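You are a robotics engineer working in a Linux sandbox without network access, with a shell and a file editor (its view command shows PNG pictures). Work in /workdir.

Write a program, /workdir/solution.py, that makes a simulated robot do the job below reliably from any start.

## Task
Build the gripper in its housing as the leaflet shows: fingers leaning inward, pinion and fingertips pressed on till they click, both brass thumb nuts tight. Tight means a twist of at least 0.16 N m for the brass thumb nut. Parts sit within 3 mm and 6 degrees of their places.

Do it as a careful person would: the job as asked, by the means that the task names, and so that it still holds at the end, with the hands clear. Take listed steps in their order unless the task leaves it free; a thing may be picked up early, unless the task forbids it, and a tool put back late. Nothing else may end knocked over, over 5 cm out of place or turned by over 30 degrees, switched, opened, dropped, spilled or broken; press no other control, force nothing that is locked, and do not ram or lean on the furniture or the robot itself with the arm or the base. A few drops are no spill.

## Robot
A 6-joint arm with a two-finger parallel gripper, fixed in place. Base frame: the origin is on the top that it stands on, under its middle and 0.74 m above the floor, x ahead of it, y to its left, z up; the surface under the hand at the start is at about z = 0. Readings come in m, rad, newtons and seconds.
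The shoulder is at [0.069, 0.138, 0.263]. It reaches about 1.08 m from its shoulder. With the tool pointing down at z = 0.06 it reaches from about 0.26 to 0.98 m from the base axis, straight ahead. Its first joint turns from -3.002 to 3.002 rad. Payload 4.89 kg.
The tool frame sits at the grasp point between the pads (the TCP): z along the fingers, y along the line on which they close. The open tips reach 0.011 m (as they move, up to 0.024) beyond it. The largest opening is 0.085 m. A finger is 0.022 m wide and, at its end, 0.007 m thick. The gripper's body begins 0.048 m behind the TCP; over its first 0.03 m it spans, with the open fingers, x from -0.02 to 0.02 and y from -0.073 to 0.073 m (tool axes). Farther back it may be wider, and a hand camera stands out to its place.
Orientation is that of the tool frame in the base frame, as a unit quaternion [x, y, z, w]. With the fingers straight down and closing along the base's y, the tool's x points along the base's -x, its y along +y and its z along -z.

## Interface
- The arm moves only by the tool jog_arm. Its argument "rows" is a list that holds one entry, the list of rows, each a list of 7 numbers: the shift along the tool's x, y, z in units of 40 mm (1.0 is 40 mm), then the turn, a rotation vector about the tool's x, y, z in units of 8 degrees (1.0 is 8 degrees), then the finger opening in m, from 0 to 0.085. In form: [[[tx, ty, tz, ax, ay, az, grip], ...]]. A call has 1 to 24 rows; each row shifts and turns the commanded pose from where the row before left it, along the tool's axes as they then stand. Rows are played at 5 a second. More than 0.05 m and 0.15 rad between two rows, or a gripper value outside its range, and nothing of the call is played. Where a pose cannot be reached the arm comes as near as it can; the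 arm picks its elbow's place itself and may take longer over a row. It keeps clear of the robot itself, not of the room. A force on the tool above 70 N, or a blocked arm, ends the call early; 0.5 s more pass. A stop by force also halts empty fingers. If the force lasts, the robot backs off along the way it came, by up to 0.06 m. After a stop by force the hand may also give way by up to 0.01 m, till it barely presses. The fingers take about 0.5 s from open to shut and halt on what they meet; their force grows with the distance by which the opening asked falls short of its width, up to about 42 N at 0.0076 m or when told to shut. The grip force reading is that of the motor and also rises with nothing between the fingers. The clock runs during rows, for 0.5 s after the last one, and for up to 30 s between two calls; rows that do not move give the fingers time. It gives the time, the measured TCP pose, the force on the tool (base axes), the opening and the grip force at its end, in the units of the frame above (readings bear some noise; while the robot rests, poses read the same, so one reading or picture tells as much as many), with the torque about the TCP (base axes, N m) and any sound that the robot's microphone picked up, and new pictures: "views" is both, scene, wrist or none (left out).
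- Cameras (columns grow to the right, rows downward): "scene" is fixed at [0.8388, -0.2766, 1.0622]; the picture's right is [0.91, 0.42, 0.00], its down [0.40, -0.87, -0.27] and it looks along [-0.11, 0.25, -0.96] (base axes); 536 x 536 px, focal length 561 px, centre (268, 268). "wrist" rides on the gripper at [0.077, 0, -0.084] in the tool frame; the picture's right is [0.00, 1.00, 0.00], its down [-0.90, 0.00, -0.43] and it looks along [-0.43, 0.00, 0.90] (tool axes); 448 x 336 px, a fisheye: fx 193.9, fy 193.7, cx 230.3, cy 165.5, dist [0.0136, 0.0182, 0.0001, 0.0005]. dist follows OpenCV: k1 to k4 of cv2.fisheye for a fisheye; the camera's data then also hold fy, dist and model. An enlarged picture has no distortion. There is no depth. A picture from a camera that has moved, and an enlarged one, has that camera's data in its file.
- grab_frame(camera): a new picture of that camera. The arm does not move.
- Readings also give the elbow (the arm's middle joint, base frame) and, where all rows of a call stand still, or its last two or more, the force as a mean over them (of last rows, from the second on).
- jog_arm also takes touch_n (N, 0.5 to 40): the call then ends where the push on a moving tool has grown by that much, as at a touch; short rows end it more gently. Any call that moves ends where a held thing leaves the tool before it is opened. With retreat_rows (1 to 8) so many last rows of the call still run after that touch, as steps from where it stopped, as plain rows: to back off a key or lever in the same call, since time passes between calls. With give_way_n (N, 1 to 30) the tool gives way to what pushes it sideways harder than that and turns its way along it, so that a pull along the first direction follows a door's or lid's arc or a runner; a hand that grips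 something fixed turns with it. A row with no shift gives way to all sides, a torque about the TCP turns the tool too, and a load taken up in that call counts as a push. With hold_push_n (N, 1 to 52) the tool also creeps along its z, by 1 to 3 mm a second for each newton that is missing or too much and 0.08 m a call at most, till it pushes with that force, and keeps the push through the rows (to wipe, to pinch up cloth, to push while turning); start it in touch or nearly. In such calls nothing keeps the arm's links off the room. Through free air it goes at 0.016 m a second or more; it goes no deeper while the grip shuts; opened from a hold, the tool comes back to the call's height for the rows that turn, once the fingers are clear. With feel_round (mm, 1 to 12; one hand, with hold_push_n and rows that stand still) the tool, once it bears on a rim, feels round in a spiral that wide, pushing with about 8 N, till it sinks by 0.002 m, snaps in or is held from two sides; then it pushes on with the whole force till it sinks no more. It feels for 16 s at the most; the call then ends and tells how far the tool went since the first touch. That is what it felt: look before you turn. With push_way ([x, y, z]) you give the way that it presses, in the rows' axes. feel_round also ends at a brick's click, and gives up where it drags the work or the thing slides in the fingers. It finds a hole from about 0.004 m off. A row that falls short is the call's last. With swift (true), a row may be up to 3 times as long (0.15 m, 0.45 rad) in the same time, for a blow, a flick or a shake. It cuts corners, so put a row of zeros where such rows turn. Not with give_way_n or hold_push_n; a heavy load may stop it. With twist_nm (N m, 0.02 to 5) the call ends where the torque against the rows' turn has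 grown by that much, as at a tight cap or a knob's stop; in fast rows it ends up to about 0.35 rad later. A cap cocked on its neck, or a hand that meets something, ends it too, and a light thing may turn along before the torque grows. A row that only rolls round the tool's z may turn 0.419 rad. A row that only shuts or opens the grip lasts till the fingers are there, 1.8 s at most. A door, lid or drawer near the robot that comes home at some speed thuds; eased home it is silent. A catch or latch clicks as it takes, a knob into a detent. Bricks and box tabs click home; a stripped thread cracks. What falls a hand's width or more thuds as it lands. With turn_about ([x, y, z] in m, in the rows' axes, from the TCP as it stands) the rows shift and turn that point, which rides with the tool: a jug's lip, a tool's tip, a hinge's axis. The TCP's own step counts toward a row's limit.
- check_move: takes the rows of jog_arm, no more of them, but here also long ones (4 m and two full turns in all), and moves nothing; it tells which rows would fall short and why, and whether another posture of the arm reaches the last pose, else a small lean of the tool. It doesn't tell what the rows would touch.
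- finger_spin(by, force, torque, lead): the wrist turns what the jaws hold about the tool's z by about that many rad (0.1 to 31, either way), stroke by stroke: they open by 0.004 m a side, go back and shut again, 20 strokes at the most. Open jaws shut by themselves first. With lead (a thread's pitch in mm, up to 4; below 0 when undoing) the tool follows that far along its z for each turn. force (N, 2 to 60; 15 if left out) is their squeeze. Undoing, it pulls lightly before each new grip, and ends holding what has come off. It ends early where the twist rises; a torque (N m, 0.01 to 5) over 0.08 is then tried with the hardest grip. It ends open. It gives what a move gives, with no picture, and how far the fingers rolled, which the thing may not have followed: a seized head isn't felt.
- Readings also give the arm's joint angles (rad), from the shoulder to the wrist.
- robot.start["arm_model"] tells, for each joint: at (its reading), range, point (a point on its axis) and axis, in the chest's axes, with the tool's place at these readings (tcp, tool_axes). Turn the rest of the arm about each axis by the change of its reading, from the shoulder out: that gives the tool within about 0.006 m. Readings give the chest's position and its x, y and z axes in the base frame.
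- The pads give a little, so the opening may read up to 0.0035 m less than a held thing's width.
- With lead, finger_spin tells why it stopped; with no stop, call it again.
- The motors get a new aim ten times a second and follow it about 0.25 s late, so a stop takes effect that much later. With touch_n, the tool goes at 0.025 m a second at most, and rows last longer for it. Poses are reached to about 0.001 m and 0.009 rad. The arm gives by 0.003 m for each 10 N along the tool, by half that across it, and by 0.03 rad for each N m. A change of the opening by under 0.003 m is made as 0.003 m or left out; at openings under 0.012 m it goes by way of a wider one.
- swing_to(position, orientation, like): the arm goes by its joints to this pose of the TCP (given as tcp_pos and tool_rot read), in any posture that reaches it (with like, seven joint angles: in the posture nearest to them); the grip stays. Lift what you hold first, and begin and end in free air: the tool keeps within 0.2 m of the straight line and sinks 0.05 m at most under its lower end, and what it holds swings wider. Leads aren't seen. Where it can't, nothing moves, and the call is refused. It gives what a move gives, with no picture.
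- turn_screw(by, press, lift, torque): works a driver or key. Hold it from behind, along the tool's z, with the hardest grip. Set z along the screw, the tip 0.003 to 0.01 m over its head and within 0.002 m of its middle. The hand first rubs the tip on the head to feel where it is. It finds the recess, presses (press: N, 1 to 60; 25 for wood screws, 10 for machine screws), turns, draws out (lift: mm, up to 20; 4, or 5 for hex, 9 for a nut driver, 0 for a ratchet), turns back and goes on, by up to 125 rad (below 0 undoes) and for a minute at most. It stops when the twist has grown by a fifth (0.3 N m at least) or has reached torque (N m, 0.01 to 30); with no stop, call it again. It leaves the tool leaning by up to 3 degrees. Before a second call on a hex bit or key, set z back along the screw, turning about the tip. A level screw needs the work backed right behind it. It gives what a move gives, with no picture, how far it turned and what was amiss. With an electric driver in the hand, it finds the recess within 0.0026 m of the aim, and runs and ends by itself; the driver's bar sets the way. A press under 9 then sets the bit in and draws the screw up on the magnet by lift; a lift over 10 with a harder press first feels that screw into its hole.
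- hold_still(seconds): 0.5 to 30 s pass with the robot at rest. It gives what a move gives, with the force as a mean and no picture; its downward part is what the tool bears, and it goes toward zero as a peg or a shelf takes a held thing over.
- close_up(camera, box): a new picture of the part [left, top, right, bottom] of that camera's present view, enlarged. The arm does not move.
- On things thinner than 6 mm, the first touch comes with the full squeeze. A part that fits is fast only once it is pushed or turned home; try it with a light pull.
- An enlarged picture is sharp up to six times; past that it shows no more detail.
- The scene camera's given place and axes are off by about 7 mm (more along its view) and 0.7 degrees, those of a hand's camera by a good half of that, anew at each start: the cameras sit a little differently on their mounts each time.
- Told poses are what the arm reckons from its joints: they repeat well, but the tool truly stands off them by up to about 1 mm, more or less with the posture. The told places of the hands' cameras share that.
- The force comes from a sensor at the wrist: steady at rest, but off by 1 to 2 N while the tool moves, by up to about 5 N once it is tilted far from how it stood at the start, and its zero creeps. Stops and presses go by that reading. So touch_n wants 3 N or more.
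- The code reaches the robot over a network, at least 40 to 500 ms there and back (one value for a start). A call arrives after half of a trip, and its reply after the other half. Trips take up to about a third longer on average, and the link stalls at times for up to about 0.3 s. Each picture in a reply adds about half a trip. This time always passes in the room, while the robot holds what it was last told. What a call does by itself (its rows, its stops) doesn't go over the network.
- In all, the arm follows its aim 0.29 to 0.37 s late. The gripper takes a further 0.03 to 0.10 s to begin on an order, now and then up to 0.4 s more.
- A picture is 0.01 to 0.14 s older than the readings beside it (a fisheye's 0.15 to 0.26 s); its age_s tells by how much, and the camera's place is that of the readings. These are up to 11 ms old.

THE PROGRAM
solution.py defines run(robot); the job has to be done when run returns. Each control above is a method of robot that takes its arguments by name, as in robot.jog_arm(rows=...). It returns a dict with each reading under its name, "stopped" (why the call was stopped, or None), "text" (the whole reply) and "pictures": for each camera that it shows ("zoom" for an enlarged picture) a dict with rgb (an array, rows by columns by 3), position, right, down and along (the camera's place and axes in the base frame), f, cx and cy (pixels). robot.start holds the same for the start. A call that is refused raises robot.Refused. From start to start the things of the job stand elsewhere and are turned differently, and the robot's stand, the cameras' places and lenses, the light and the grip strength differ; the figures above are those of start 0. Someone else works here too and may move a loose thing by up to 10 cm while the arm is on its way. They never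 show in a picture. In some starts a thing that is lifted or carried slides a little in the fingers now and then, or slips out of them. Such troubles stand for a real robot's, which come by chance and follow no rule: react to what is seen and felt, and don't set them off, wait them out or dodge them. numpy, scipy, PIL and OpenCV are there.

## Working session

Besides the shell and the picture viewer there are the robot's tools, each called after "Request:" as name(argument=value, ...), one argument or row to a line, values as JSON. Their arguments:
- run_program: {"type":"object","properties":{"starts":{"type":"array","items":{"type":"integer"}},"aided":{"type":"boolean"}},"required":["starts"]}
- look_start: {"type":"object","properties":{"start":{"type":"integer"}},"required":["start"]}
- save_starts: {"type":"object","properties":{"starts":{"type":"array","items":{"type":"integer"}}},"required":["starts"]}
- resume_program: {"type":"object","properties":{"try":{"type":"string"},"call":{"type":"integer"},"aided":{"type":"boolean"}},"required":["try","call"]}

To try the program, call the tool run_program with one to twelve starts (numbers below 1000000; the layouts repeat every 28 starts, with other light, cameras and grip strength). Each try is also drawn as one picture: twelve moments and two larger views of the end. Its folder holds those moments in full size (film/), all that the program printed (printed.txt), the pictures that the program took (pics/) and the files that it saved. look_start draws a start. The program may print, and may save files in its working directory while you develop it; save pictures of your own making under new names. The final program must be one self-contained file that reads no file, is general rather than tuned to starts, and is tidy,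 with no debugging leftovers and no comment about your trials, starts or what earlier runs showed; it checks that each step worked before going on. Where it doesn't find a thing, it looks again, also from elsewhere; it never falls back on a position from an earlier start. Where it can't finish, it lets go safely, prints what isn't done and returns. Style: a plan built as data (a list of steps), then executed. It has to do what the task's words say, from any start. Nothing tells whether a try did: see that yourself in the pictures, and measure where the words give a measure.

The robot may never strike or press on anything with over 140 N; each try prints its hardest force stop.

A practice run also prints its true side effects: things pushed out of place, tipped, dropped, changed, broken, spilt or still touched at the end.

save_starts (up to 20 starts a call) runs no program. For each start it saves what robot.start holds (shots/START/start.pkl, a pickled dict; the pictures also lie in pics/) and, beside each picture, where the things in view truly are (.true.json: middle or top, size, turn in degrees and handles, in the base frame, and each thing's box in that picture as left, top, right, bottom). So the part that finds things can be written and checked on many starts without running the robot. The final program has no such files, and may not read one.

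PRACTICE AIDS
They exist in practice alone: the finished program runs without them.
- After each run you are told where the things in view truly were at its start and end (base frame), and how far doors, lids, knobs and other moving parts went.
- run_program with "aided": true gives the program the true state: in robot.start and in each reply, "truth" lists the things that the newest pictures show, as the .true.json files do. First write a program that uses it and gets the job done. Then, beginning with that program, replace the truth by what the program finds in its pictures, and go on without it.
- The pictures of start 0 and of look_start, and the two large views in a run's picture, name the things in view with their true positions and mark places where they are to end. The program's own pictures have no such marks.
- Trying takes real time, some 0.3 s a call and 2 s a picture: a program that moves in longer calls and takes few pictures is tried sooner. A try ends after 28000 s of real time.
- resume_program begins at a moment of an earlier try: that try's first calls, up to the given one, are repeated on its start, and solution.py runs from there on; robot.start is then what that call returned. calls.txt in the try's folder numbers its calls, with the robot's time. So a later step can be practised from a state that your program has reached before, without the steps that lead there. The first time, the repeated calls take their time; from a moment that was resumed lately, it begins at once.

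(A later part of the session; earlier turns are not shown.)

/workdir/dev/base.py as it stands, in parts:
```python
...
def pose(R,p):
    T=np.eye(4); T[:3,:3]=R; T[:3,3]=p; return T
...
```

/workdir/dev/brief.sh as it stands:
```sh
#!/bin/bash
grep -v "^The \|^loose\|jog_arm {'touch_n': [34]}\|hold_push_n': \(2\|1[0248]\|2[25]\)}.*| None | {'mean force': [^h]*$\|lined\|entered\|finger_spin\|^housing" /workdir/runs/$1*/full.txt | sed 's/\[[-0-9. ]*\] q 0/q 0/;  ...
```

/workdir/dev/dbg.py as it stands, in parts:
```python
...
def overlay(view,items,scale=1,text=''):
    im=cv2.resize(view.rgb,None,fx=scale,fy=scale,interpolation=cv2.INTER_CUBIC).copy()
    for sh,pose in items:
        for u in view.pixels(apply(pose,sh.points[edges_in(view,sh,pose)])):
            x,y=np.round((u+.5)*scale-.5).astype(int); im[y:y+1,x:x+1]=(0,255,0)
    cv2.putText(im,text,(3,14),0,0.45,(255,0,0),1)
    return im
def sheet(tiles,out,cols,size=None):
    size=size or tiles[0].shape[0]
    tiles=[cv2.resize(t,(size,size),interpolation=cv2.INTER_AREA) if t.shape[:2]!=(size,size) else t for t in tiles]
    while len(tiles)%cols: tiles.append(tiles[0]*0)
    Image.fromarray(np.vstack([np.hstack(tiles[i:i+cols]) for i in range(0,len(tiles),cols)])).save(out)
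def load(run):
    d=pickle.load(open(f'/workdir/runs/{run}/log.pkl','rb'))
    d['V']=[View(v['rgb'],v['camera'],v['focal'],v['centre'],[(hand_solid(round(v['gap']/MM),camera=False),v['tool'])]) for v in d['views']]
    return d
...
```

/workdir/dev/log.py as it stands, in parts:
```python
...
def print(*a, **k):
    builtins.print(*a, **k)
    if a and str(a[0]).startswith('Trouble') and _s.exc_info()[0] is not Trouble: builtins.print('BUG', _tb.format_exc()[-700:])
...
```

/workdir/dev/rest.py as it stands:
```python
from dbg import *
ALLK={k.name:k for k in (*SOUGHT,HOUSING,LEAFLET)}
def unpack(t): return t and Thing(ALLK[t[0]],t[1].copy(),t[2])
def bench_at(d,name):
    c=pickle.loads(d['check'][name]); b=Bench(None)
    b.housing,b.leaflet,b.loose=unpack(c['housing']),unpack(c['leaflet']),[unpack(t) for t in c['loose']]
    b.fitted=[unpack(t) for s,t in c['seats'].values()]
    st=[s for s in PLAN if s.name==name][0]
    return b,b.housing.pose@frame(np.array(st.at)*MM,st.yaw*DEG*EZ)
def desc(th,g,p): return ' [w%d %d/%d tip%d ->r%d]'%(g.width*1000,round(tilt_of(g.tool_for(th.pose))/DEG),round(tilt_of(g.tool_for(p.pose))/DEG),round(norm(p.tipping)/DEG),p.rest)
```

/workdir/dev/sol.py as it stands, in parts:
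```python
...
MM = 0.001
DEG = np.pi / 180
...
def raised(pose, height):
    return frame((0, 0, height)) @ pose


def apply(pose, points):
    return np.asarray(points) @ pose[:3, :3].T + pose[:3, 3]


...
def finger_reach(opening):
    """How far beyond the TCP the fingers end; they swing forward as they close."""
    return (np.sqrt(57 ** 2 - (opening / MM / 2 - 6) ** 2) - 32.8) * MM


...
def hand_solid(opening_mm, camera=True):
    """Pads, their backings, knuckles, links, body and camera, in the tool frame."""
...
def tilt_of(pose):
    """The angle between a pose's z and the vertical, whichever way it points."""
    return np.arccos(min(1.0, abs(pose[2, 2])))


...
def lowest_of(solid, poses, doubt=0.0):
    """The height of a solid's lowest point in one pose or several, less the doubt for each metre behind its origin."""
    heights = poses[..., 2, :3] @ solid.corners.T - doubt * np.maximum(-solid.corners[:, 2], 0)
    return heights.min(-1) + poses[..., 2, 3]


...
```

```bash
cd /workdir && for s in 57 59 60 61; do echo "--- $s"; dev/brief.sh 037_start$s | grep -B4 -A7 "^Trouble"; done
```

```text
--- 57
== second finger call 286 t 827.6
   inspect finger q 0.71 -> 0.83 [532. -59.  32.] up 1.00 pic 133
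   took w19 tilt 0 q 0.73 gap 19.4 pic 135
   #297 jog_arm {} | stopped in row 5: the held thing left the tool | {'heard': 'thud'} z 220.7 F [-0.3, -0.1, -1.1] gap 14.1
Trouble: the arm stopped on its way: stopped in row 5: the held thing left the tool
   inspect finger q 0.96 -> 0.89 [551. -75.  12.] up 0.18 pic 139
   took w19 tilt 45 q 0.59 gap 19.4 pic 141
   inspect finger q 0.84 -> 0.91 [ 518. -147.   32.] up 1.00 pic 145
   took w19 tilt 0 q 0.73 gap 19.4 pic 147
   measured q 0.75 pic 155
== first fingertip call 347 t 957.3
   inspect fingertip q 0.59 -> 0.90 [ 758. -267.    8.] up -0.00 pic 157
--- 59
   screwed True 6.4
   measured q 0.82 pic 130
== second thumb nut call 303 t 753.1
   inspect thumb nut q 0.77 -> 0.85 [ 865. -352.    6.] up 1.00 pic 132
Trouble: the fingers did not close on the thumb nut.
   inspect thumb nut q 0.00 -> None pic 135
   inspect thumb nut q 0.75 -> 0.92 [ 912. -274.    6.] up 1.00 pic 137
   SLID q 0.66 gap 20.9 pic 139
   took w22 tilt 0 q 0.66 gap 20.9 pic 139
   screwed True 5.3
   measured q 0.80 pic 148
== first finger call 346 t 973.2
--- 60
   took w19 tilt 0 q 0.61 gap 18.6 pic 133
   measured q 0.91 pic 144
== first fingertip call 312 t 913.9
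   inspect fingertip q 0.66 -> 0.78 [ 755. -330.    8.] up -0.00 pic 146
Trouble: the fingertip is not where it was.
   inspect fingertip q 0.00 -> None pic 149
   inspect fingertip q 0.45 -> 0.96 [ 646. -236.    8.] up -0.00 pic 151
   took w19 tilt 25 q 0.82 gap 18.2 pic 153
   inspect fingertip q 0.34 -> 0.80 [ 555. -261.   12.] up 1.00 pic 157
   took w19 tilt 0 q 0.89 gap 18.2 pic 159
   #367 jog_arm {'hold_push_n': 14} | None | {'mean force': [1.49, -0.23, 7.7], 'heard': 'snap'} z 166.0 F [1.2, 0.1, 6.8] gap 18.6
   pressed True [-0.37 -0.08 -0.22]
--- 61
   measured q 0.80 pic 102
== first thumb nut call 230 t 500.9
   inspect thumb nut q 0.75 -> 0.85 [1041.   76.    7.] up 1.00 pic 104
   #238 jog_arm {} | stopped in row 3: the held thing left the tool | {} z 77.6 F [0.3, 0.7, -0.1] gap 13.9
Trouble: the thumb nut did not come up.
   inspect thumb nut q 0.91 -> 0.91 [1083.  158.    7.] up 1.00 pic 109
   took w22 tilt 35 q 0.80 gap 22.4 pic 111
   inspect thumb nut q 0.79 -> 0.81 [801.   9.   7.] up 1.00 pic 115
   SLID q 0.69 gap 22.4 pic 117
   took w22 tilt 0 q 0.69 gap 22.4 pic 117
   screwed True 5.8
   measured q 0.75 pic 125
== second thumb nut call 291 t 795.7
   inspect thumb nut q 0.75 -> 0.78 [1015.   45.    7.] up -1.00 pic 128
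   #301 jog_arm {} | stopped in row 3: the held thing left the tool | {'mean force': [1.09, 1.16, 5.97]} z 24.0 F [1.5, 1.7, 4.7] gap 13.5
Trouble: the fingers did not close on the thumb nut.
   inspect thumb nut q 0.07 -> 0.77 [1023.   53.    7.] up -1.00 pic 132
   took w22 tilt 55 q 0.81 gap 21.1 pic 134
   inspect thumb nut q 0.63 -> 0.76 [801.  10.  11.] up 0.00 pic 138
   took w22 tilt 35 q 0.55 gap 20.8 pic 140
   inspect thumb nut q 0.76 -> 0.80 [801. -22.   7.] up 1.00 pic 144
   took w22 tilt 0 q 0.73 gap 22.4 pic 146
   screwed True 5.9
--
   took w19 tilt 35 q 0.92 gap 18.5 pic 201
   inspect fingertip q 0.66 -> 0.74 [532. 130.  12.] up 1.00 pic 205
   took w19 tilt 0 q 0.92 gap 18.5 pic 207
   #511 jog_arm {} | stopped in row 12: the held thing left the tool | {'heard': 'thud'} z 193.3 F [-0.6, -0.5, -0.1] gap 10.9
Trouble: the arm stopped on its way: stopped in row 12: the held thing left the tool
   inspect fingertip q 0.65 -> 0.88 [598. 130.  12.] up 1.00 pic 211
   took w19 tilt 15 q 0.92 gap 18.5 pic 213
   inspect fingertip q 0.67 -> 0.76 [530. 161.  12.] up 1.00 pic 217
   took w19 tilt 0 q 0.90 gap 18.5 pic 219
   #558 jog_arm {'hold_push_n': 14} | None | {'mean force': [0.41, 0.13, 9.8], 'heard': 'snap'} z 165.7 F [0.4, -0.3, 5.8] gap 19.1
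   pressed True [-0.4   0.3   0.01]
   measured q 0.90 pic 227
```

```bash
cd /workdir && cat > dev/stats.sh <<'EOF'
#!/bin/bash
# clicks, nut stops, worst measured offsets
for d in /workdir/runs/$1*; do echo "$(basename $d): snaps $(grep -c "'heard': 'snap'" $d/full.txt) twist $(grep -c 'twist at the wrist rose' $d/full.txt) other-heard $(grep -o "'heard': '[a-z, ]*'" $d/full.txt | grep -v snap | sort | uniq -c | tr -s ' \n' ' ') feel $(grep -c feel_round $d/full.txt) pressedFalse $(grep -c 'pressed False' $d/full.txt) measured $(grep -c measured $d/full.txt) minq $(grep measured $d/full.txt | grep -o 'q 0.[0-9]*' | sort | head -1) took $(grep -c took $d/full.txt) $(grep took $d/full.txt | grep -o 'q 0.[0-9]*' | sort | head -2 | tr '\n' ' ') inspect $(grep -o -- '-> 0.[0-9]*' $d/full.txt | sort | head -2| tr '\n' ' ') None $(grep -c -- '-> None' $d/full.txt) study $(grep -c '   study' $d/full.txt)"; done
EOF
chmod +x dev/stats.sh; dev/stats.sh 037; grep -h "measured" runs/037*/full.txt | awk '{print}' | cut -c1-80 | sort -t'q' -k2 | head -8
```

```text
037_start57: snaps 3 twist 2 other-heard  1 'heard': 'thud'  feel 0 pressedFalse 0 measured 13 minq q 0.73 took 16 q 0.59 q 0.65  inspect -> 0.74 -> 0.75  None 0 study 0
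037_start59: snaps 3 twist 2 other-heard  feel 2 pressedFalse 1 measured 12 minq q 0.67 took 17 q 0.64 q 0.66  inspect -> 0.59 -> 0.65  None 1 study 0
037_start60: snaps 3 twist 2 other-heard  feel 0 pressedFalse 0 measured 11 minq q 0.76 took 15 q 0.40 q 0.60  inspect -> 0.72 -> 0.76  None 1 study 0
037_start61: snaps 3 twist 2 other-heard  1 'heard': 'thud'  feel 2 pressedFalse 1 measured 14 minq q 0.67 took 21 q 0.55 q 0.55  inspect -> 0.68 -> 0.74  None 0 study 0
Trouble: the arm stopped on its way: stopped in row 12: the held thing left the 
Trouble: the arm stopped on its way: stopped in row 5: the held thing left the t
   measured [-0.26  0.9   1.89  0.13 -0.03  0.41] q 0.67 pic 160
   measured [ 0.5   0.13 -0.69 -0.74 -2.77 -0.08] q 0.67 pic 74
   measured [-0.2   0.16  0.52 -0.    0.   -0.04] q 0.73 pic 98
   measured [-0.08  0.09  0.58 -0.    0.   -0.11] q 0.75 pic 125
   measured [-0.94  0.83 -0.08  0.19 -0.16 -0.59] q 0.75 pic 155
   measured [-0.   -0.21  0.35  0.08 -0.16  0.01] q 0.75 pic 46
```

```bash
cd /workdir/dev && python - <<'EOF'
from rest import *
d=load('037_start61')
T=[]
th=unpack(d['views'][128]['found'])
for i in (128,129,133,134):
    m=d['views'][i]; print(i,m['tag'],m['gap'],tilt_of(m['tool'])/DEG)
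    T.append(overlay(d['V'][i],[th.body] if i<130 else [],text=f"{i} {m['tag']}"))
tool=raised(d['views'][129]['tool'],-0.05); print(apply(inv(tool),apply(th.pose,(0,0,.0075)))/MM, finger_reach(.0217), lowest_of(hand_solid(22),tool), th.pose[2,3],d['H'][2,3])
sheet(T,'/tmp/m.png',4)
EOF
grep -n -A12 "^== first rack\|^== pinion" ../runs/037_start61/full.txt | head -0; grep -B12 -A8 "pressed False" ../runs/037_start59/full.txt | cut -c1-170;  grep -B10 -A8 "pressed False" ../runs/037_start61/full.txt | cut -c1-170
```

```text
128 inspect< 0.034 11.508513928516102
129 take< 0.034 54.99752257649741
133 take< 0.0327 54.860617070304336
134 see_held< 0.0211 55.089251607294415
[-7.46 -0.41 21.86] 0.023993287455473116 0.0029814643071111174 0.013162638696978226 6.030472200411136e-05
   inspect pinion q 0.71 -> 0.83 [ 632. -187.    4.] up 1.00 pic 48
   SLID [-0.64 -0.26 -0.47 -0.    0.01 -0.11] q 0.81 gap 39.2 pic 50
   took w39 tilt 0 [-0.58 -0.26 -0.1  -0.    0.01 -0.11] q 0.81 gap 39.2 pic 50
   lined [ 0.1  -0.25  8.74 -0.03  0.16  0.04] seen [ 0.73 -0.47 -0.42] pic 56
   #128 jog_arm {'touch_n': 4} | stopped in row 6: the force on the tool changed by as much as was asked | {} z 96.5 F [-0.2, 0.3, 1.0] gap 39.2
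   entered [ 0.12  0.14  2.79 -0.17 -0.46  0.04]
   #129 jog_arm {'hold_push_n': 10} | None | {'mean force': [-1.6, 2.07, 8.74]} z 96.3 F [-1.4, 2.8, 10.6] gap 39.2
   #130 jog_arm {'hold_push_n': 14} | None | {'mean force': [-3.09, 2.6, 13.38]} z 96.2 F [-3.2, 3.4, 15.1] gap 39.2
   #131 jog_arm {'hold_push_n': 18} | None | {'mean force': [-3.51, 3.58, 16.39]} z 94.7 F [-3.8, 3.6, 17.1] gap 39.2
   #132 jog_arm {'hold_push_n': 22} | None | {'mean force': [-2.45, 2.28, 17.2]} z 91.9 F [-2.0, 2.0, 17.2] gap 39.2
   #133 jog_arm {'hold_push_n': 25} | None | {'mean force': [-3.9, 2.14, 21.44]} z 90.1 F [-3.9, 2.7, 23.2] gap 39.2
   #134 jog_arm {'hold_push_n': 2} | None | {'mean force': [0.22, 0.62, 6.67]} z 90.4 F [0.1, -0.6, 2.9] gap 39.2
   pressed False [ 1.04  0.45 -3.3 ]
   measured [ 0.54  0.55  1.57 -0.13 -0.51 -2.14] q 0.86 pic 60
   #143 jog_arm {'touch_n': 4} | stopped in row 8: the force on the tool changed by as much as was asked | {} z 104.0 F [-0.4, -0.3, -0.1] gap 0.0
   #144 jog_arm {'hold_push_n': 15} | None | {'mean force': [-4.89, 0.91, 13.63]} z 103.6 F [-5.7, 1.2, 16.6] gap 0.0
   #145 jog_arm {'hold_push_n': 25} | None | {'mean force': [-9.04, 1.03, 21.95], 'heard': 'snap'} z 102.4 F [-10.2, 0.5, 23.7] gap 0.0
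   #146 jog_arm {'hold_push_n': 2} | None | {'mean force': [-3.29, -0.4, 6.48]} z 102.6 F [-1.4, -0.1, 2.1] gap 0.0
   measured [ 0.62  0.22  0.38 -0.11 -0.45 -2.1 ] q 0.86 pic 64
The pinion is in.
== first rack call 152 t 301.8 cpu 74
   SLID [-0.11 -0.01 -5.03 -0.    0.01  0.11] q 0.82 gap 39.3 pic 47
   lined [ 0.5   0.24  8.78  0.16 -0.01 -0.05] seen [ 0.04 -0.08 -0.19] pic 53
   #117 jog_arm {'touch_n': 4} | stopped in row 7: the force on the tool changed by as much as was asked | {} z 91.1 F [0.4, 0.5, 1.1] gap 39.3
   entered [-0.6  -0.29  0.88  0.09 -0.11 -0.05]
   #118 jog_arm {'hold_push_n': 10} | None | {'mean force': [-1.92, 0.5, 8.33]} z 90.9 F [-2.3, 0.4, 9.8] gap 39.3
   #119 jog_arm {'hold_push_n': 14} | None | {'mean force': [-3.76, 0.32, 13.15]} z 90.8 F [-4.1, 0.2, 14.0] gap 39.3
   #120 jog_arm {'hold_push_n': 18} | None | {'mean force': [-4.0, -0.1, 16.49]} z 90.5 F [-3.2, -0.4, 17.3] gap 39.3
   #121 jog_arm {'hold_push_n': 22} | None | {'mean force': [-5.43, -0.23, 21.14]} z 90.3 F [-5.3, -0.6, 22.4] gap 39.3
   #122 jog_arm {'hold_push_n': 25} | None | {'mean force': [-7.99, -0.03, 24.72]} z 90.3 F [-9.1, 0.4, 26.0] gap 39.3
   #123 jog_arm {'hold_push_n': 2} | None | {'mean force': [-1.98, 0.37, 7.92]} z 90.6 F [-0.9, 0.6, 3.7] gap 39.3
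   pressed False [-0.32  0.37  0.38]
   measured [-0.77 -0.06  1.54  0.02  0.17  0.04] q 0.87 pic 57
   #132 jog_arm {'touch_n': 4} | stopped in row 8: the force on the tool changed by as much as was asked | {} z 104.1 F [0.4, 0.7, 1.1] gap 0.0
   #133 jog_arm {'hold_push_n': 15} | None | {'mean force': [-3.17, 0.59, 12.28]} z 103.8 F [-3.9, 0.3, 15.7] gap 0.0
   #134 jog_arm {'hold_push_n': 25} | None | {'mean force': [-4.2, -0.34, 21.01], 'heard': 'snap'} z 102.8 F [-4.2, -0.8, 22.6] gap 0.0
   #135 jog_arm {'hold_push_n': 2} | None | {'mean force': [0.5, -0.22, 7.54]} z 103.1 F [1.4, -0.1, 3.2] gap 0.0
   measured [-0.69  0.23  0.56  0.02  0.15 -0.05] q 0.86 pic 61
The pinion is in.
== first rack call 141 t 312.2 cpu 68
```

View /tmp/m.png

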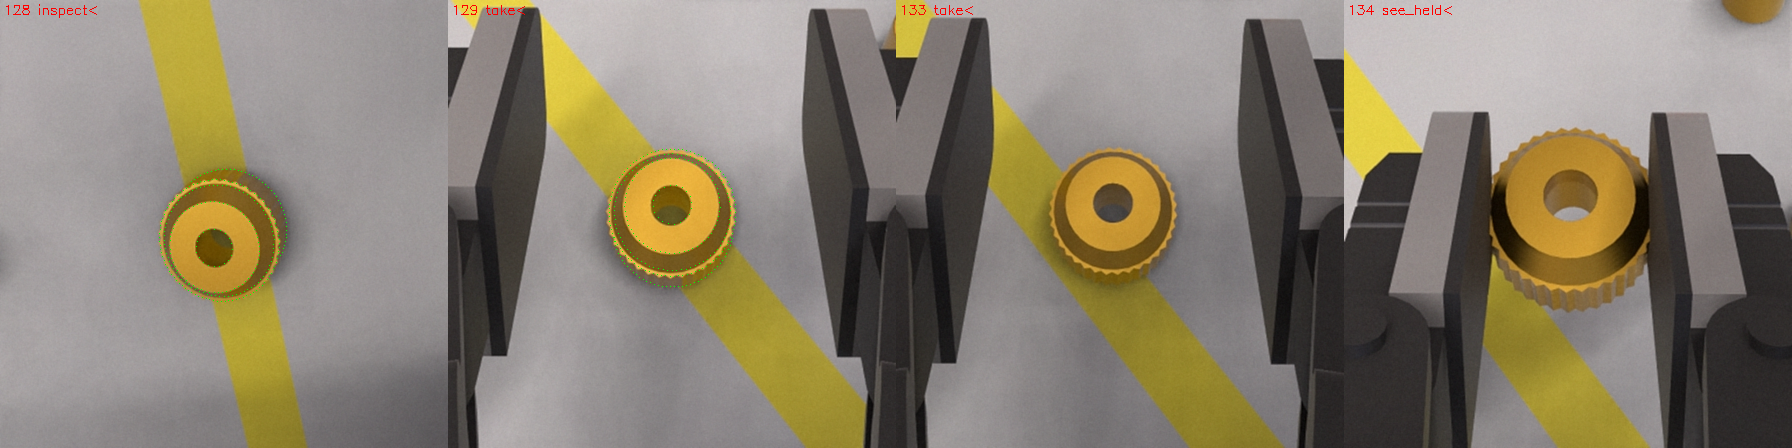

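```bash
cd /workdir && wc -l src/*.py && cat build.sh && ls runs | tail -20
```

```text
   91 src/00_head.py
  215 src/10_shapes.py
  114 src/20_kinds.py
  401 src/30_vision.py
   94 src/40_body.py
   86 src/50_arm.py
  125 src/60_room.py
  227 src/65_grips.py
  250 src/70_bench.py
   32 src/75_plan.py
  362 src/80_work.py
   28 src/90_run.py
 2025 total
#!/bin/bash
cd /workdir; cat src/[0-9]*.py > dev/sol.py
if [ -n "$1" ]; then cat dev/sol.py "$@" > solution.py; else cp dev/sol.py solution.py; fi
024_start21
026_start0
026_start21
027_start21
028_start30
029_start30
030_start28
030_start39
030_start45
030_start51
031_start39
032_start39
033_start30
034_start30
035_start30
036_start30
037_start57
037_start59
037_start60
037_start61
```

```bash
cd /workdir && cat src/00_head.py src/10_shapes.py src/20_kinds.py
```

```text
"""Builds the rack-and-pinion gripper of the leaflet in its housing.

Every part is known as a shape. The shapes are fitted to the edges in the
pictures: on the table, in the fingers and once put in. The job is a list of
steps (PLAN); each step fetches a part, puts it in and checks the result.
Lengths are in metres, except in the shape tables, which are in millimetres.
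"""
from contextlib import suppress
from copy import copy
from dataclasses import dataclass, replace
from functools import cached_property, lru_cache, partial
from itertools import batched, compress, groupby, islice, product

import cv2
import numpy as np
from numpy.lib.stride_tricks import sliding_window_view
from numpy.linalg import inv, norm
from scipy.spatial import ConvexHull, KDTree
from scipy.spatial.transform import Rotation

MM = 0.001
DEG = np.pi / 180
EX, EY, EZ = np.eye(3)


class Trouble(Exception):
    """Something did not go as it should."""


# ---------------------------------------------------------------- frames

def frame(shift=(0, 0, 0), turn=(0, 0, 0)):
    """A pose as a 4 x 4 matrix, from a shift and a rotation vector."""
    pose = np.eye(4)
    pose[:3, :3] = cv2.Rodrigues(np.array(turn, float))[0]
    pose[:3, 3] = shift
    return pose


def axes_frame(x, y, z, origin):
    pose = np.eye(4)
    pose[:3] = np.column_stack([x, y, z, origin])
    return pose


def spin(angle):
    return frame(turn=(0, 0, angle))


def raised(pose, height):
    return frame((0, 0, height)) @ pose


def apply(pose, points):
    return np.asarray(points) @ pose[:3, :3].T + pose[:3, 3]


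def turn_of(pose):
    return Rotation.from_matrix(pose[:3, :3]).as_rotvec()


def unit(vector):
    return vector / (norm(vector, axis=-1, keepdims=True) + 1e-12)


def cross(a, b):
    return np.array([a[1] * b[2] - a[2] * b[1], a[2] * b[0] - a[0] * b[2], a[0] * b[1] - a[1] * b[0]])


def swing(start, end):
    """The shortest rotation vector that takes one direction to another."""
    axis = cross(start, end)
    angle = np.arctan2(norm(axis), start @ end)
    return angle * (unit(axis) if norm(axis) > 1e-9 else EY)


def apart(a, b):
    """The distance and the angle between two poses."""
    return norm(a[:3, 3] - b[:3, 3]), norm(turn_of(inv(a) @ b))


def part_way(start, end, share):
    step = inv(start) @ end
    return start @ frame(share * step[:3, 3], share * turn_of(step))


def nudged(pose, pivot, change):
    """The pose shifted by change[:3] and turned by change[3:] about the pivot."""
    return frame(pivot + change[:3], change[3:6]) @ frame(-pivot) @ pose


# ---------------------------------------------------------------- shapes

def rect(x0, x1, y0, y1, z):
    return [(x0, y0, z), (x1, y0, z), (x1, y1, z), (x0, y1, z)]


def box(x0, x1, y0, y1, z0, z1):
    return rect(x0, x1, y0, y1, z0) + rect(x0, x1, y0, y1, z1)


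def ring(radius, z, y=0.0, sides=20):
    angles = np.arange(sides) * 2 * np.pi / sides
    return [(radius * np.cos(a), y + radius * np.sin(a), z) for a in angles]


def rod(radius, z0, z1, y=0.0, sides=20):
    return ring(radius, z0, y, sides) + ring(radius, z1, y, sides)


def rounded(corners, radius):
    """The solid that balls of this radius span when set at the corners."""
    ball = unit(np.array([p for p in product((-1, 0, 1), repeat=3) if any(p)], float))
    return (np.array(corners, float)[:, None] + radius * ball).reshape(-1, 3)


def loop(points, normal):
    """Lines round the points, drawn on a face with this normal."""
    return [(a, b, normal) for a, b in zip(points, points[1:] + points[:1])]


def belt(x0, x1, y0, y1, z):
    """Lines round the four sides of a box."""
    sides = zip(loop(rect(x0, x1, y0, y1, z), None), (-EY, EX, EY, -EX))
    return [(a, b, normal) for (a, b, _), normal in sides]


class Solid:
    """A union of convex pieces, each given by its corners in millimetres."""

    def __init__(self, pieces):
        self.hulls = [ConvexHull(np.array(piece, float) * MM) for piece in pieces]
        planes = [np.unique(hull.equations.round(7), axis=0) for hull in self.hulls]
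        self.planes = np.vstack(planes)
        self.first_plane = np.cumsum([0] + [len(p) for p in planes[:-1]])
        self.pieces = [hull.points[hull.vertices] for hull in self.hulls]
        self.corners = np.vstack(self.pieces)
        self.middle = (self.corners.min(0) + self.corners.max(0)) / 2
        self.radius = norm(self.corners - self.middle, axis=1).max()

    def distance(self, points):
        """How far the points lie outside (a lower bound); below zero inside."""
        heights = self.planes[:, :3] @ points.T + self.planes[:, 3:]
        return np.min([piece.max(0) for piece in np.split(heights, self.first_plane[1:])], axis=0)

    def hides(self, eye, points, margin=-0.15 * MM):
        """Whether the solid, grown by the margin, lies between the eye and each point."""
        rays = points - eye
        hidden = norm(np.cross(unit(rays), self.middle - eye), axis=1) < self.radius + abs(margin)
        if hidden.any():
            rate = rays[hidden] @ self.planes[:, :3].T
            rate[abs(rate) < 1e-12] = 1e-12
            crossing = (margin - self.planes[:, :3] @ eye - self.planes[:, 3]) / rate
            enter = np.maximum.reduceat(np.where(rate < 0, crossing, 0), self.first_plane, axis=1)
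            leave = np.minimum.reduceat(np.where(rate > 0, crossing, 1), self.first_plane, axis=1)
            hidden[hidden] = (np.maximum(enter, 0) < np.minimum(leave, 1)).any(1)
        return hidden


class Shape(Solid):
    """A solid with lines drawn on it.

    It keeps points along its edges, to be matched with pictures, and points
    on its skin, to read its colour and to keep the hand clear of it.
    """

    def __init__(self, pieces, lines=(), spacing=0.8):
        super().__init__(pieces)
        self.mass_centre = np.average([piece.mean(0) for piece in self.pieces], 0,
                                      [hull.volume for hull in self.hulls])
        self._sample_edges(lines, spacing * MM)
        self._sample_skin(4 * spacing * MM)

    def _sample_edges(self, lines, spacing):
        edges = [(np.array(a) * MM, np.array(b) * MM, n, n) for a, b, n in lines]
        for hull in self.hulls:
            normals = hull.equations[:, :3]
            for (face, corner), other in np.ndenumerate(hull.neighbors):
                if face < other and normals[face] @ normals[other] < 0.9999:
                    ends = hull.points[np.delete(hull.simplices[face], corner)]
                    edges.append((*ends, normals[face], normals[other]))
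        samples = []
        for a, b, left, right in edges:
            count = round(norm(b - a) / spacing)
            samples += [(a + (b - a) * (i + 0.5) / count, unit(b - a), left, right)
                        for i in range(count)]
        points, along, left, right = np.array(samples, float).transpose(1, 0, 2)
        bend = (left * right).sum(1)
        drawn = bend > 0.9999
        outer = np.ones(len(points), bool)
        for own, other in ((left, right), (right, left)):
            onto_face = unit(own * bend[:, None] - other)
            outer &= self.distance(points + 0.1 * MM * (own + onto_face)) > 0
        keep = outer | drawn
        self.points, self.along = points[keep], along[keep]
        self.left, self.right = left[keep], right[keep]
        self.sharp = (drawn | (bend < 0.65))[keep]

    def _sample_skin(self, spacing):
        random = np.random.default_rng(0)
        points, normals = [], []
        for hull in self.hulls:
            faces = hull.points[hull.simplices]
            areas = norm(np.cross(faces[:, 1] - faces[:, 0], faces[:, 2] - faces[:, 0]), axis=1)
            chosen = random.choice(len(faces), int(hull.area / spacing ** 2) + 1, p=areas / areas.sum())
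            weights = random.dirichlet(np.ones(3), len(chosen))
            points.append(np.einsum("nk,nkd->nd", weights, faces[chosen]))
            normals.append(hull.equations[chosen, :3])
        points, normals = np.vstack(points), np.vstack(normals)
        outer = self.distance(points + 0.1 * MM * normals) > 0
        self.skin, self.skin_normals = points[outer], normals[outer]
        outline = np.vstack([self.corners, self.points])
        _, distinct = np.unique(np.round(outline / spacing), axis=0, return_index=True)
        self.cloud = np.vstack([self.skin, outline[distinct]])

    def edges_seen(self, eye, most=2000):
        """The indices of the edge points that show from this eye (in the shape's frame)."""
        rays = unit(eye - self.points)
        left, right = (rays * self.left).sum(1), (rays * self.right).sum(1)
        end_on = abs((rays * self.along).sum(1)) > 0.88
        facing = np.flatnonzero(((left * right < 0) | (self.sharp & (np.maximum(left, right) > 0.15))) & ~end_on)
        facing = facing[::len(facing) // most + 1]
        return facing[~self.hides(eye, self.points[facing])]

    def skin_seen(self, eye):
        facing = self.skin[(unit(eye - self.skin) * self.skin_normals).sum(1) > 0.2]
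        return facing[~self.hides(eye, facing)]


def housing_shape():
    """Origin on the table under the pinion's axis; the servo's pocket lies toward +x."""
    pieces = [box(-46.1, -10.4, -10.3, 10.3, 27.3, 46.7), box(30.4, 46.1, -10.3, 10.3, 27.3, 46.7),
              box(-10.4, 30.4, -10.3, 10.3, 27.3, 32.2), rod(45.3, 0, 6, sides=36)]
    for s in (1, -1):
        pieces += [box(-75.9, 75.9, s * 31.8, s * 34.9, 27.3, 80.1),
                   box(-75.9, 75.9, s * 16.6, s * 31.8, 27.3, 70.3),
                   box(s * 46.1, s * 75.9, -16.6, 16.6, 27.3, 70.3),
                   box(-46.1, 46.1, s * 10.3, s * 16.6, 27.3, 46.7),
                   box(-13.8, 13.8, s * 34.9, s * 56.8, 63.1, 80.1),
                   rod(3, 80.1, 90.6, s * 46, 12) + ring(2.1, 92.6, s * 46, 12)]
    return Shape(pieces, spacing=1.2)


def servo_shape():
    outline = (-9.9, 29.9, -9.8, 9.8)
    pieces = [box(*outline, 0, 35.7), rod(3, 37.9, 42.6) + ring(2.25, 44)]
    return Shape(pieces, belt(*outline, 10) + belt(*outline, 26.4))


def pinion_shape():
    """Eighteen teeth, with a gap on the x axis and so a tooth on the y axis."""
    flank = ((15.1, 1.75), (18.1, 1.3), (19.85, 0.53))
    tooth = [(x, s * y, z) for x, y in flank for s in (1, -1) for z in (0, 9)]
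    teeth = [apply(spin((10 + 20 * i) * DEG), tooth) for i in range(18)]
    return Shape([rod(15.6, 0, 9, sides=36)] + teeth, loop(ring(3.3, 9), EZ) + loop(ring(3.3, 0), -EZ))


def rack_shape():
    """Origin under the post; the toothed bar runs along +x."""
    pieces = [box(-8, 75, -30.9, -20.5, 0, 8.1), box(-8, 8, -20.5, 10, 0, 8.1),
              box(-6, 6, -5, 5, 8.1, 30.1) + rect(-4.9, 4.9, -3.9, 3.9, 32.2)]
    flank = ((2.27, -20.5), (0.72, -16.2))
    for x in 12.15 + 2 * np.pi * np.arange(10):
        pieces.append([(x + s * half, y, z) for half, y in flank for s in (1, -1) for z in (0, 8.1)])
    return Shape(pieces)


def cover_shape():
    corner = [(15.8 + 10.1 * np.cos(a), 46.8 + 10.1 * np.sin(a)) for a in np.linspace(0, np.pi / 2, 5)]
    plate = [(i * x, j * y, z) for x, y in corner for i in (1, -1) for j in (1, -1) for z in (0, 5)]
    holes = [line for y in (46, -46) for z, normal in ((5, EZ), (0, -EZ))
             for line in loop(ring(3.75, z, y), normal)]
    return Shape([plate, box(-12.7, 12.7, -7.8, 7.8, 5, 17.1)], holes)


def nut_shape():
    bore = loop(ring(3.3, 13.1), EZ) + loop(ring(3.3, 0), -EZ)
    return Shape([rod(10.85, 4, 13.1, sides=32), ring(8, 0, sides=32) + ring(10, 4, sides=32)],
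                 bore + loop(ring(10, 4), -EZ))


def finger_shape():
    """Origin at the mouth of the socket; the finger leans toward +x."""
    foot, knee = (rect(-9.15, 9.15, -8.35, 8.35, z) for z in (1.2, 26))
    head = rect(2.7, 17.1, -8.35, 8.35, 55) + [(17.1, -8.35, 44.5), (17.1, 8.35, 44.5)]
    pieces = [rounded(foot + knee, 1.2), rounded(knee + head, 1.2),
              box(6.1, 14.1, -5, 5, 56.2, 63.2) + rect(7.1, 13.1, -4, 4, 64.1)]
    return Shape(pieces, loop(rect(-6.4, 6.4, -5.4, 5.4, 0), -EZ))


def tip_shape():
    """Origin at the mouth of the socket; both x faces are ribbed."""
    ribs = [((s * 8.25, -6.5, z), (s * 8.25, 6.5, z), s * EX) for s in (1, -1) for z in (12.5, 16, 19.5)]
    pieces = [box(-7.7, 7.7, -9.2, 9.2, 0, 8.8), rounded(box(-6.6, 6.6, -7.9, 7.9, 10.5, 21.3), 1.6)]
    return Shape(pieces, loop(rect(-4.6, 4.6, -5.5, 5.5, 0), -EZ) + ribs)


def leaflet_shape():
    """Origin at the middle of its lower edge; it leans back toward +y, with a ruled frame on its face."""
    up = unit(np.array([0, 134, 265.0]))
    rules = [((-201, v), (201, v)) for v in (7, 93.5, 180, 266)]
    rules += [((u, 7 if u % 201 == 0 else 93.5), (u, 266)) for u in (-201, -100.5, 0, 100.5, 201)]
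    lines = [(*(u * EX + v * up for u, v in rule), np.cross(EX, up)) for rule in rules]
    return Shape([rect(-210, 210, 0, 1, 0) + rect(-210, 210, 134, 135, 265)], lines, spacing=3)


@dataclass(eq=False)
class Kind:
    """A kind of part: its shape and colour, and where it can be gripped."""

    name: str
    shape: Shape
    colour: str
    grips: list = ()        # for putting it in: (centre in mm, closing axis, width in mm)
    spare_grips: list = ()  # more of them, only for moving it to a better place
    fold: int = 1           # it looks the same this many times in a turn about its z
    usual: int = 1          # it comes in one of its first so many rests
    two_faced: bool = False  # upside down it looks the same, but does not fit
    brass_top: float = 99   # the height in mm above which it is of brass

    def __post_init__(self):
        self.twins = [spin(2 * np.pi * i / self.fold) for i in range(self.fold)]
        self.hull = ConvexHull(self.shape.corners)
        self.outmost = self.hull.points[self.hull.vertices]
        self.rests = [self.on_table(frame())]   # the poses in which it can lie on the table, upright first
        for down in np.unique(self.hull.equations[:, :3].round(4), axis=0):
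            rest = self.on_table(frame(turn=swing(unit(down), -EZ)))
            if self.is_steady(rest) and not any(self.lies_like(rest, other) for other in self.rests):
                self.rests.append(rest)

    @cached_property
    def leanings(self):
        """Poses about the part's middle with every side up, some 18 degrees apart; its rests come first."""
        poses = [frame(turn=turn_of(rest)) for rest in self.rests]
        for i in range(500):
            height = 1 - (i + 0.5) / 250
            pose = frame(turn=np.arccos(height) * EY) @ spin(2.39996 * i)
            if not any(self.lies_like(pose, other, 16 * DEG) for other in poses):
                poses.append(pose)
        return [pose @ frame(-self.shape.middle) for pose in poses]

    def on_table(self, pose):
        """The part turned as in the pose, touching the table, with its middle over the origin."""
        return frame(-np.r_[apply(pose, self.shape.middle)[:2], apply(pose, self.outmost)[:, 2].min()]) @ pose

    def is_steady(self, pose):
        corners, weight = apply(pose, self.outmost) / MM, apply(pose, self.shape.mass_centre) / MM
        base = cv2.convexHull(corners[corners[:, 2] < 0.15, :2].astype(np.float32))
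        return cv2.pointPolygonTest(base, weight[:2].tolist(), True) > 0.06 * weight[2]

    def lies_like(self, pose, other, within=10 * DEG):
        return (pose @ self.twins)[:, 2, :3].dot(other[2, :3]).max() > np.cos(within)

    @lru_cache(maxsize=None)
    def tips_into(self, up):
        """For a part let go with this direction of its own up: the rest that it surely takes, and its new up."""
        ups = (np.array(self.rests)[:, None] @ self.twins)[..., 2, :3]
        rest, twin = np.unravel_index((ups @ up).argmax(), ups.shape[:2])
        way = unit(np.linspace(ups[rest, twin], up + 0.15 * unit(up - ups[rest, twin]), 6))
        heights = (way @ (self.shape.mass_centre - self.outmost).T).max(1)
        return (rest, ups[rest, twin]) if np.diff(heights).min() > -0.05 * MM else None


@dataclass(eq=False)
class Thing:
    kind: Kind
    pose: np.ndarray
    support: float = 1.0

    @property
    def body(self):
        return self.kind.shape, self.pose

    @property
    def middle(self):
        return apply(self.pose, self.kind.shape.middle)

    @property
    def upright(self):
        return self.kind.lies_like(self.pose, self.kind.rests[0], 2 * DEG)

    def suppose_facing(self, way):
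        """Where the looks do not tell, take the part's upper face to point this way."""
        if self.kind.two_faced and self.pose[:3, 2] @ way < 0:
            self.pose = self.pose @ frame(2 * self.kind.shape.middle, np.pi * EX)


def by_corners(centre, length, width, axes=(EX, EY)):
    """The two grips across the corners of a block of this length and width along two axes."""
    return [(centre, unit(axes[1] + side * axes[0]), (length + width) / np.sqrt(2)) for side in (1, -1)]


HOUSING = Kind("housing", housing_shape(), "dark")
LEAFLET = Kind("leaflet", leaflet_shape(), "grey")
SERVO = Kind("servo", servo_shape(), "dark", [((10, 0, 31), EX, 40)],
             [((10, 0, 27), EY, 20), ((10, 0, 18), EY, 20), ((10, 0, 18), EX, 40), *by_corners((10, 0, 27), 40, 20)],
             brass_top=38)
PINION = Kind("pinion", pinion_shape(), "yellow", [((0, 0, 4.5), EX, 39.2)],
              [((x, 0, 4.5), EZ, 9) for x in (10, -10)], 18, two_faced=True)
RACK = Kind("rack", rack_shape(), "grey", [((0, 0, 19), EX, 12), ((0, 0, 19), EY, 10)],
            [((45, -23.5, 4), EY, 14.7), ((0, 2, 4), EX, 16), ((0, -10.5, 4), EY, 41), ((45, -25, 4), EZ, 8.1),
             *by_corners((0, 0, 19), 12, 10)])
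COVER = Kind("cover plate", cover_shape(), "grey", [((0, 0, 11), EY, 15.6), ((0, 0, 11), EX, 25)],
             [*by_corners((0, 0, 11), 25, 15.6), *(((0, y, 2.4), EX, 51.6) for y in (0, 35, -35))], 2)
NUT = Kind("thumb nut", nut_shape(), "brass", [((0, 0, 10), EX, 21.7)], [((0, 0, 7.5), EX, 21.7), ((0, 0, 6.5), EZ, 13.1)], 32)
FINGER = Kind("finger", finger_shape(), "orange", [((7, 0, 44), EY, 19.2)],
              [((2, 0, 28), EY, 19.2), *(((0, y, 14), EX, 20.4) for y in (0, 4, -4)), ((8, 0, 32), EZ, 64),
               ((10, 0, 59.5), EX, 8), ((10, 0, 59.5), EY, 10), *by_corners((10, 0, 59.5), 8, 10)])
TIP = Kind("fingertip", tip_shape(), "teal", [((0, 0, 14), EY, 19), ((0, 0, 14), EX, 16.4)],
           [((0, 0, 11.5), EZ, 23), *by_corners((0, 0, 11.5), 22, 18, (EZ, EY)),
            *by_corners((0, 0, 11.5), 22, 15, (EZ, EX)), *by_corners((0, 0, 14), 15.4, 18)], 2, usual=2)
ROLLER = Kind("roller of the next kit", Shape([rod(6.5, 0, 16)], loop(ring(3.3, 16), EZ)), "brass", fold=20)

# The bench, in the housing's frame: the wall behind it, and the room of the next kit and its leaflet.
WALL = 0.37
NEXT_KIT = Shape([box(405, 600, -180, 150, 0, 22)], spacing=4)
NEXT_LEAFLET = Shape([rect(390, 850, 150, 151, 0) + rect(390, 850, 284, 285, 265)], spacing=4)
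STAND = Shape([box(-160, 190, -130, 130, 0, 100), np.add(rod(65, 100, 340), (60, 0, 0))], spacing=5)
```

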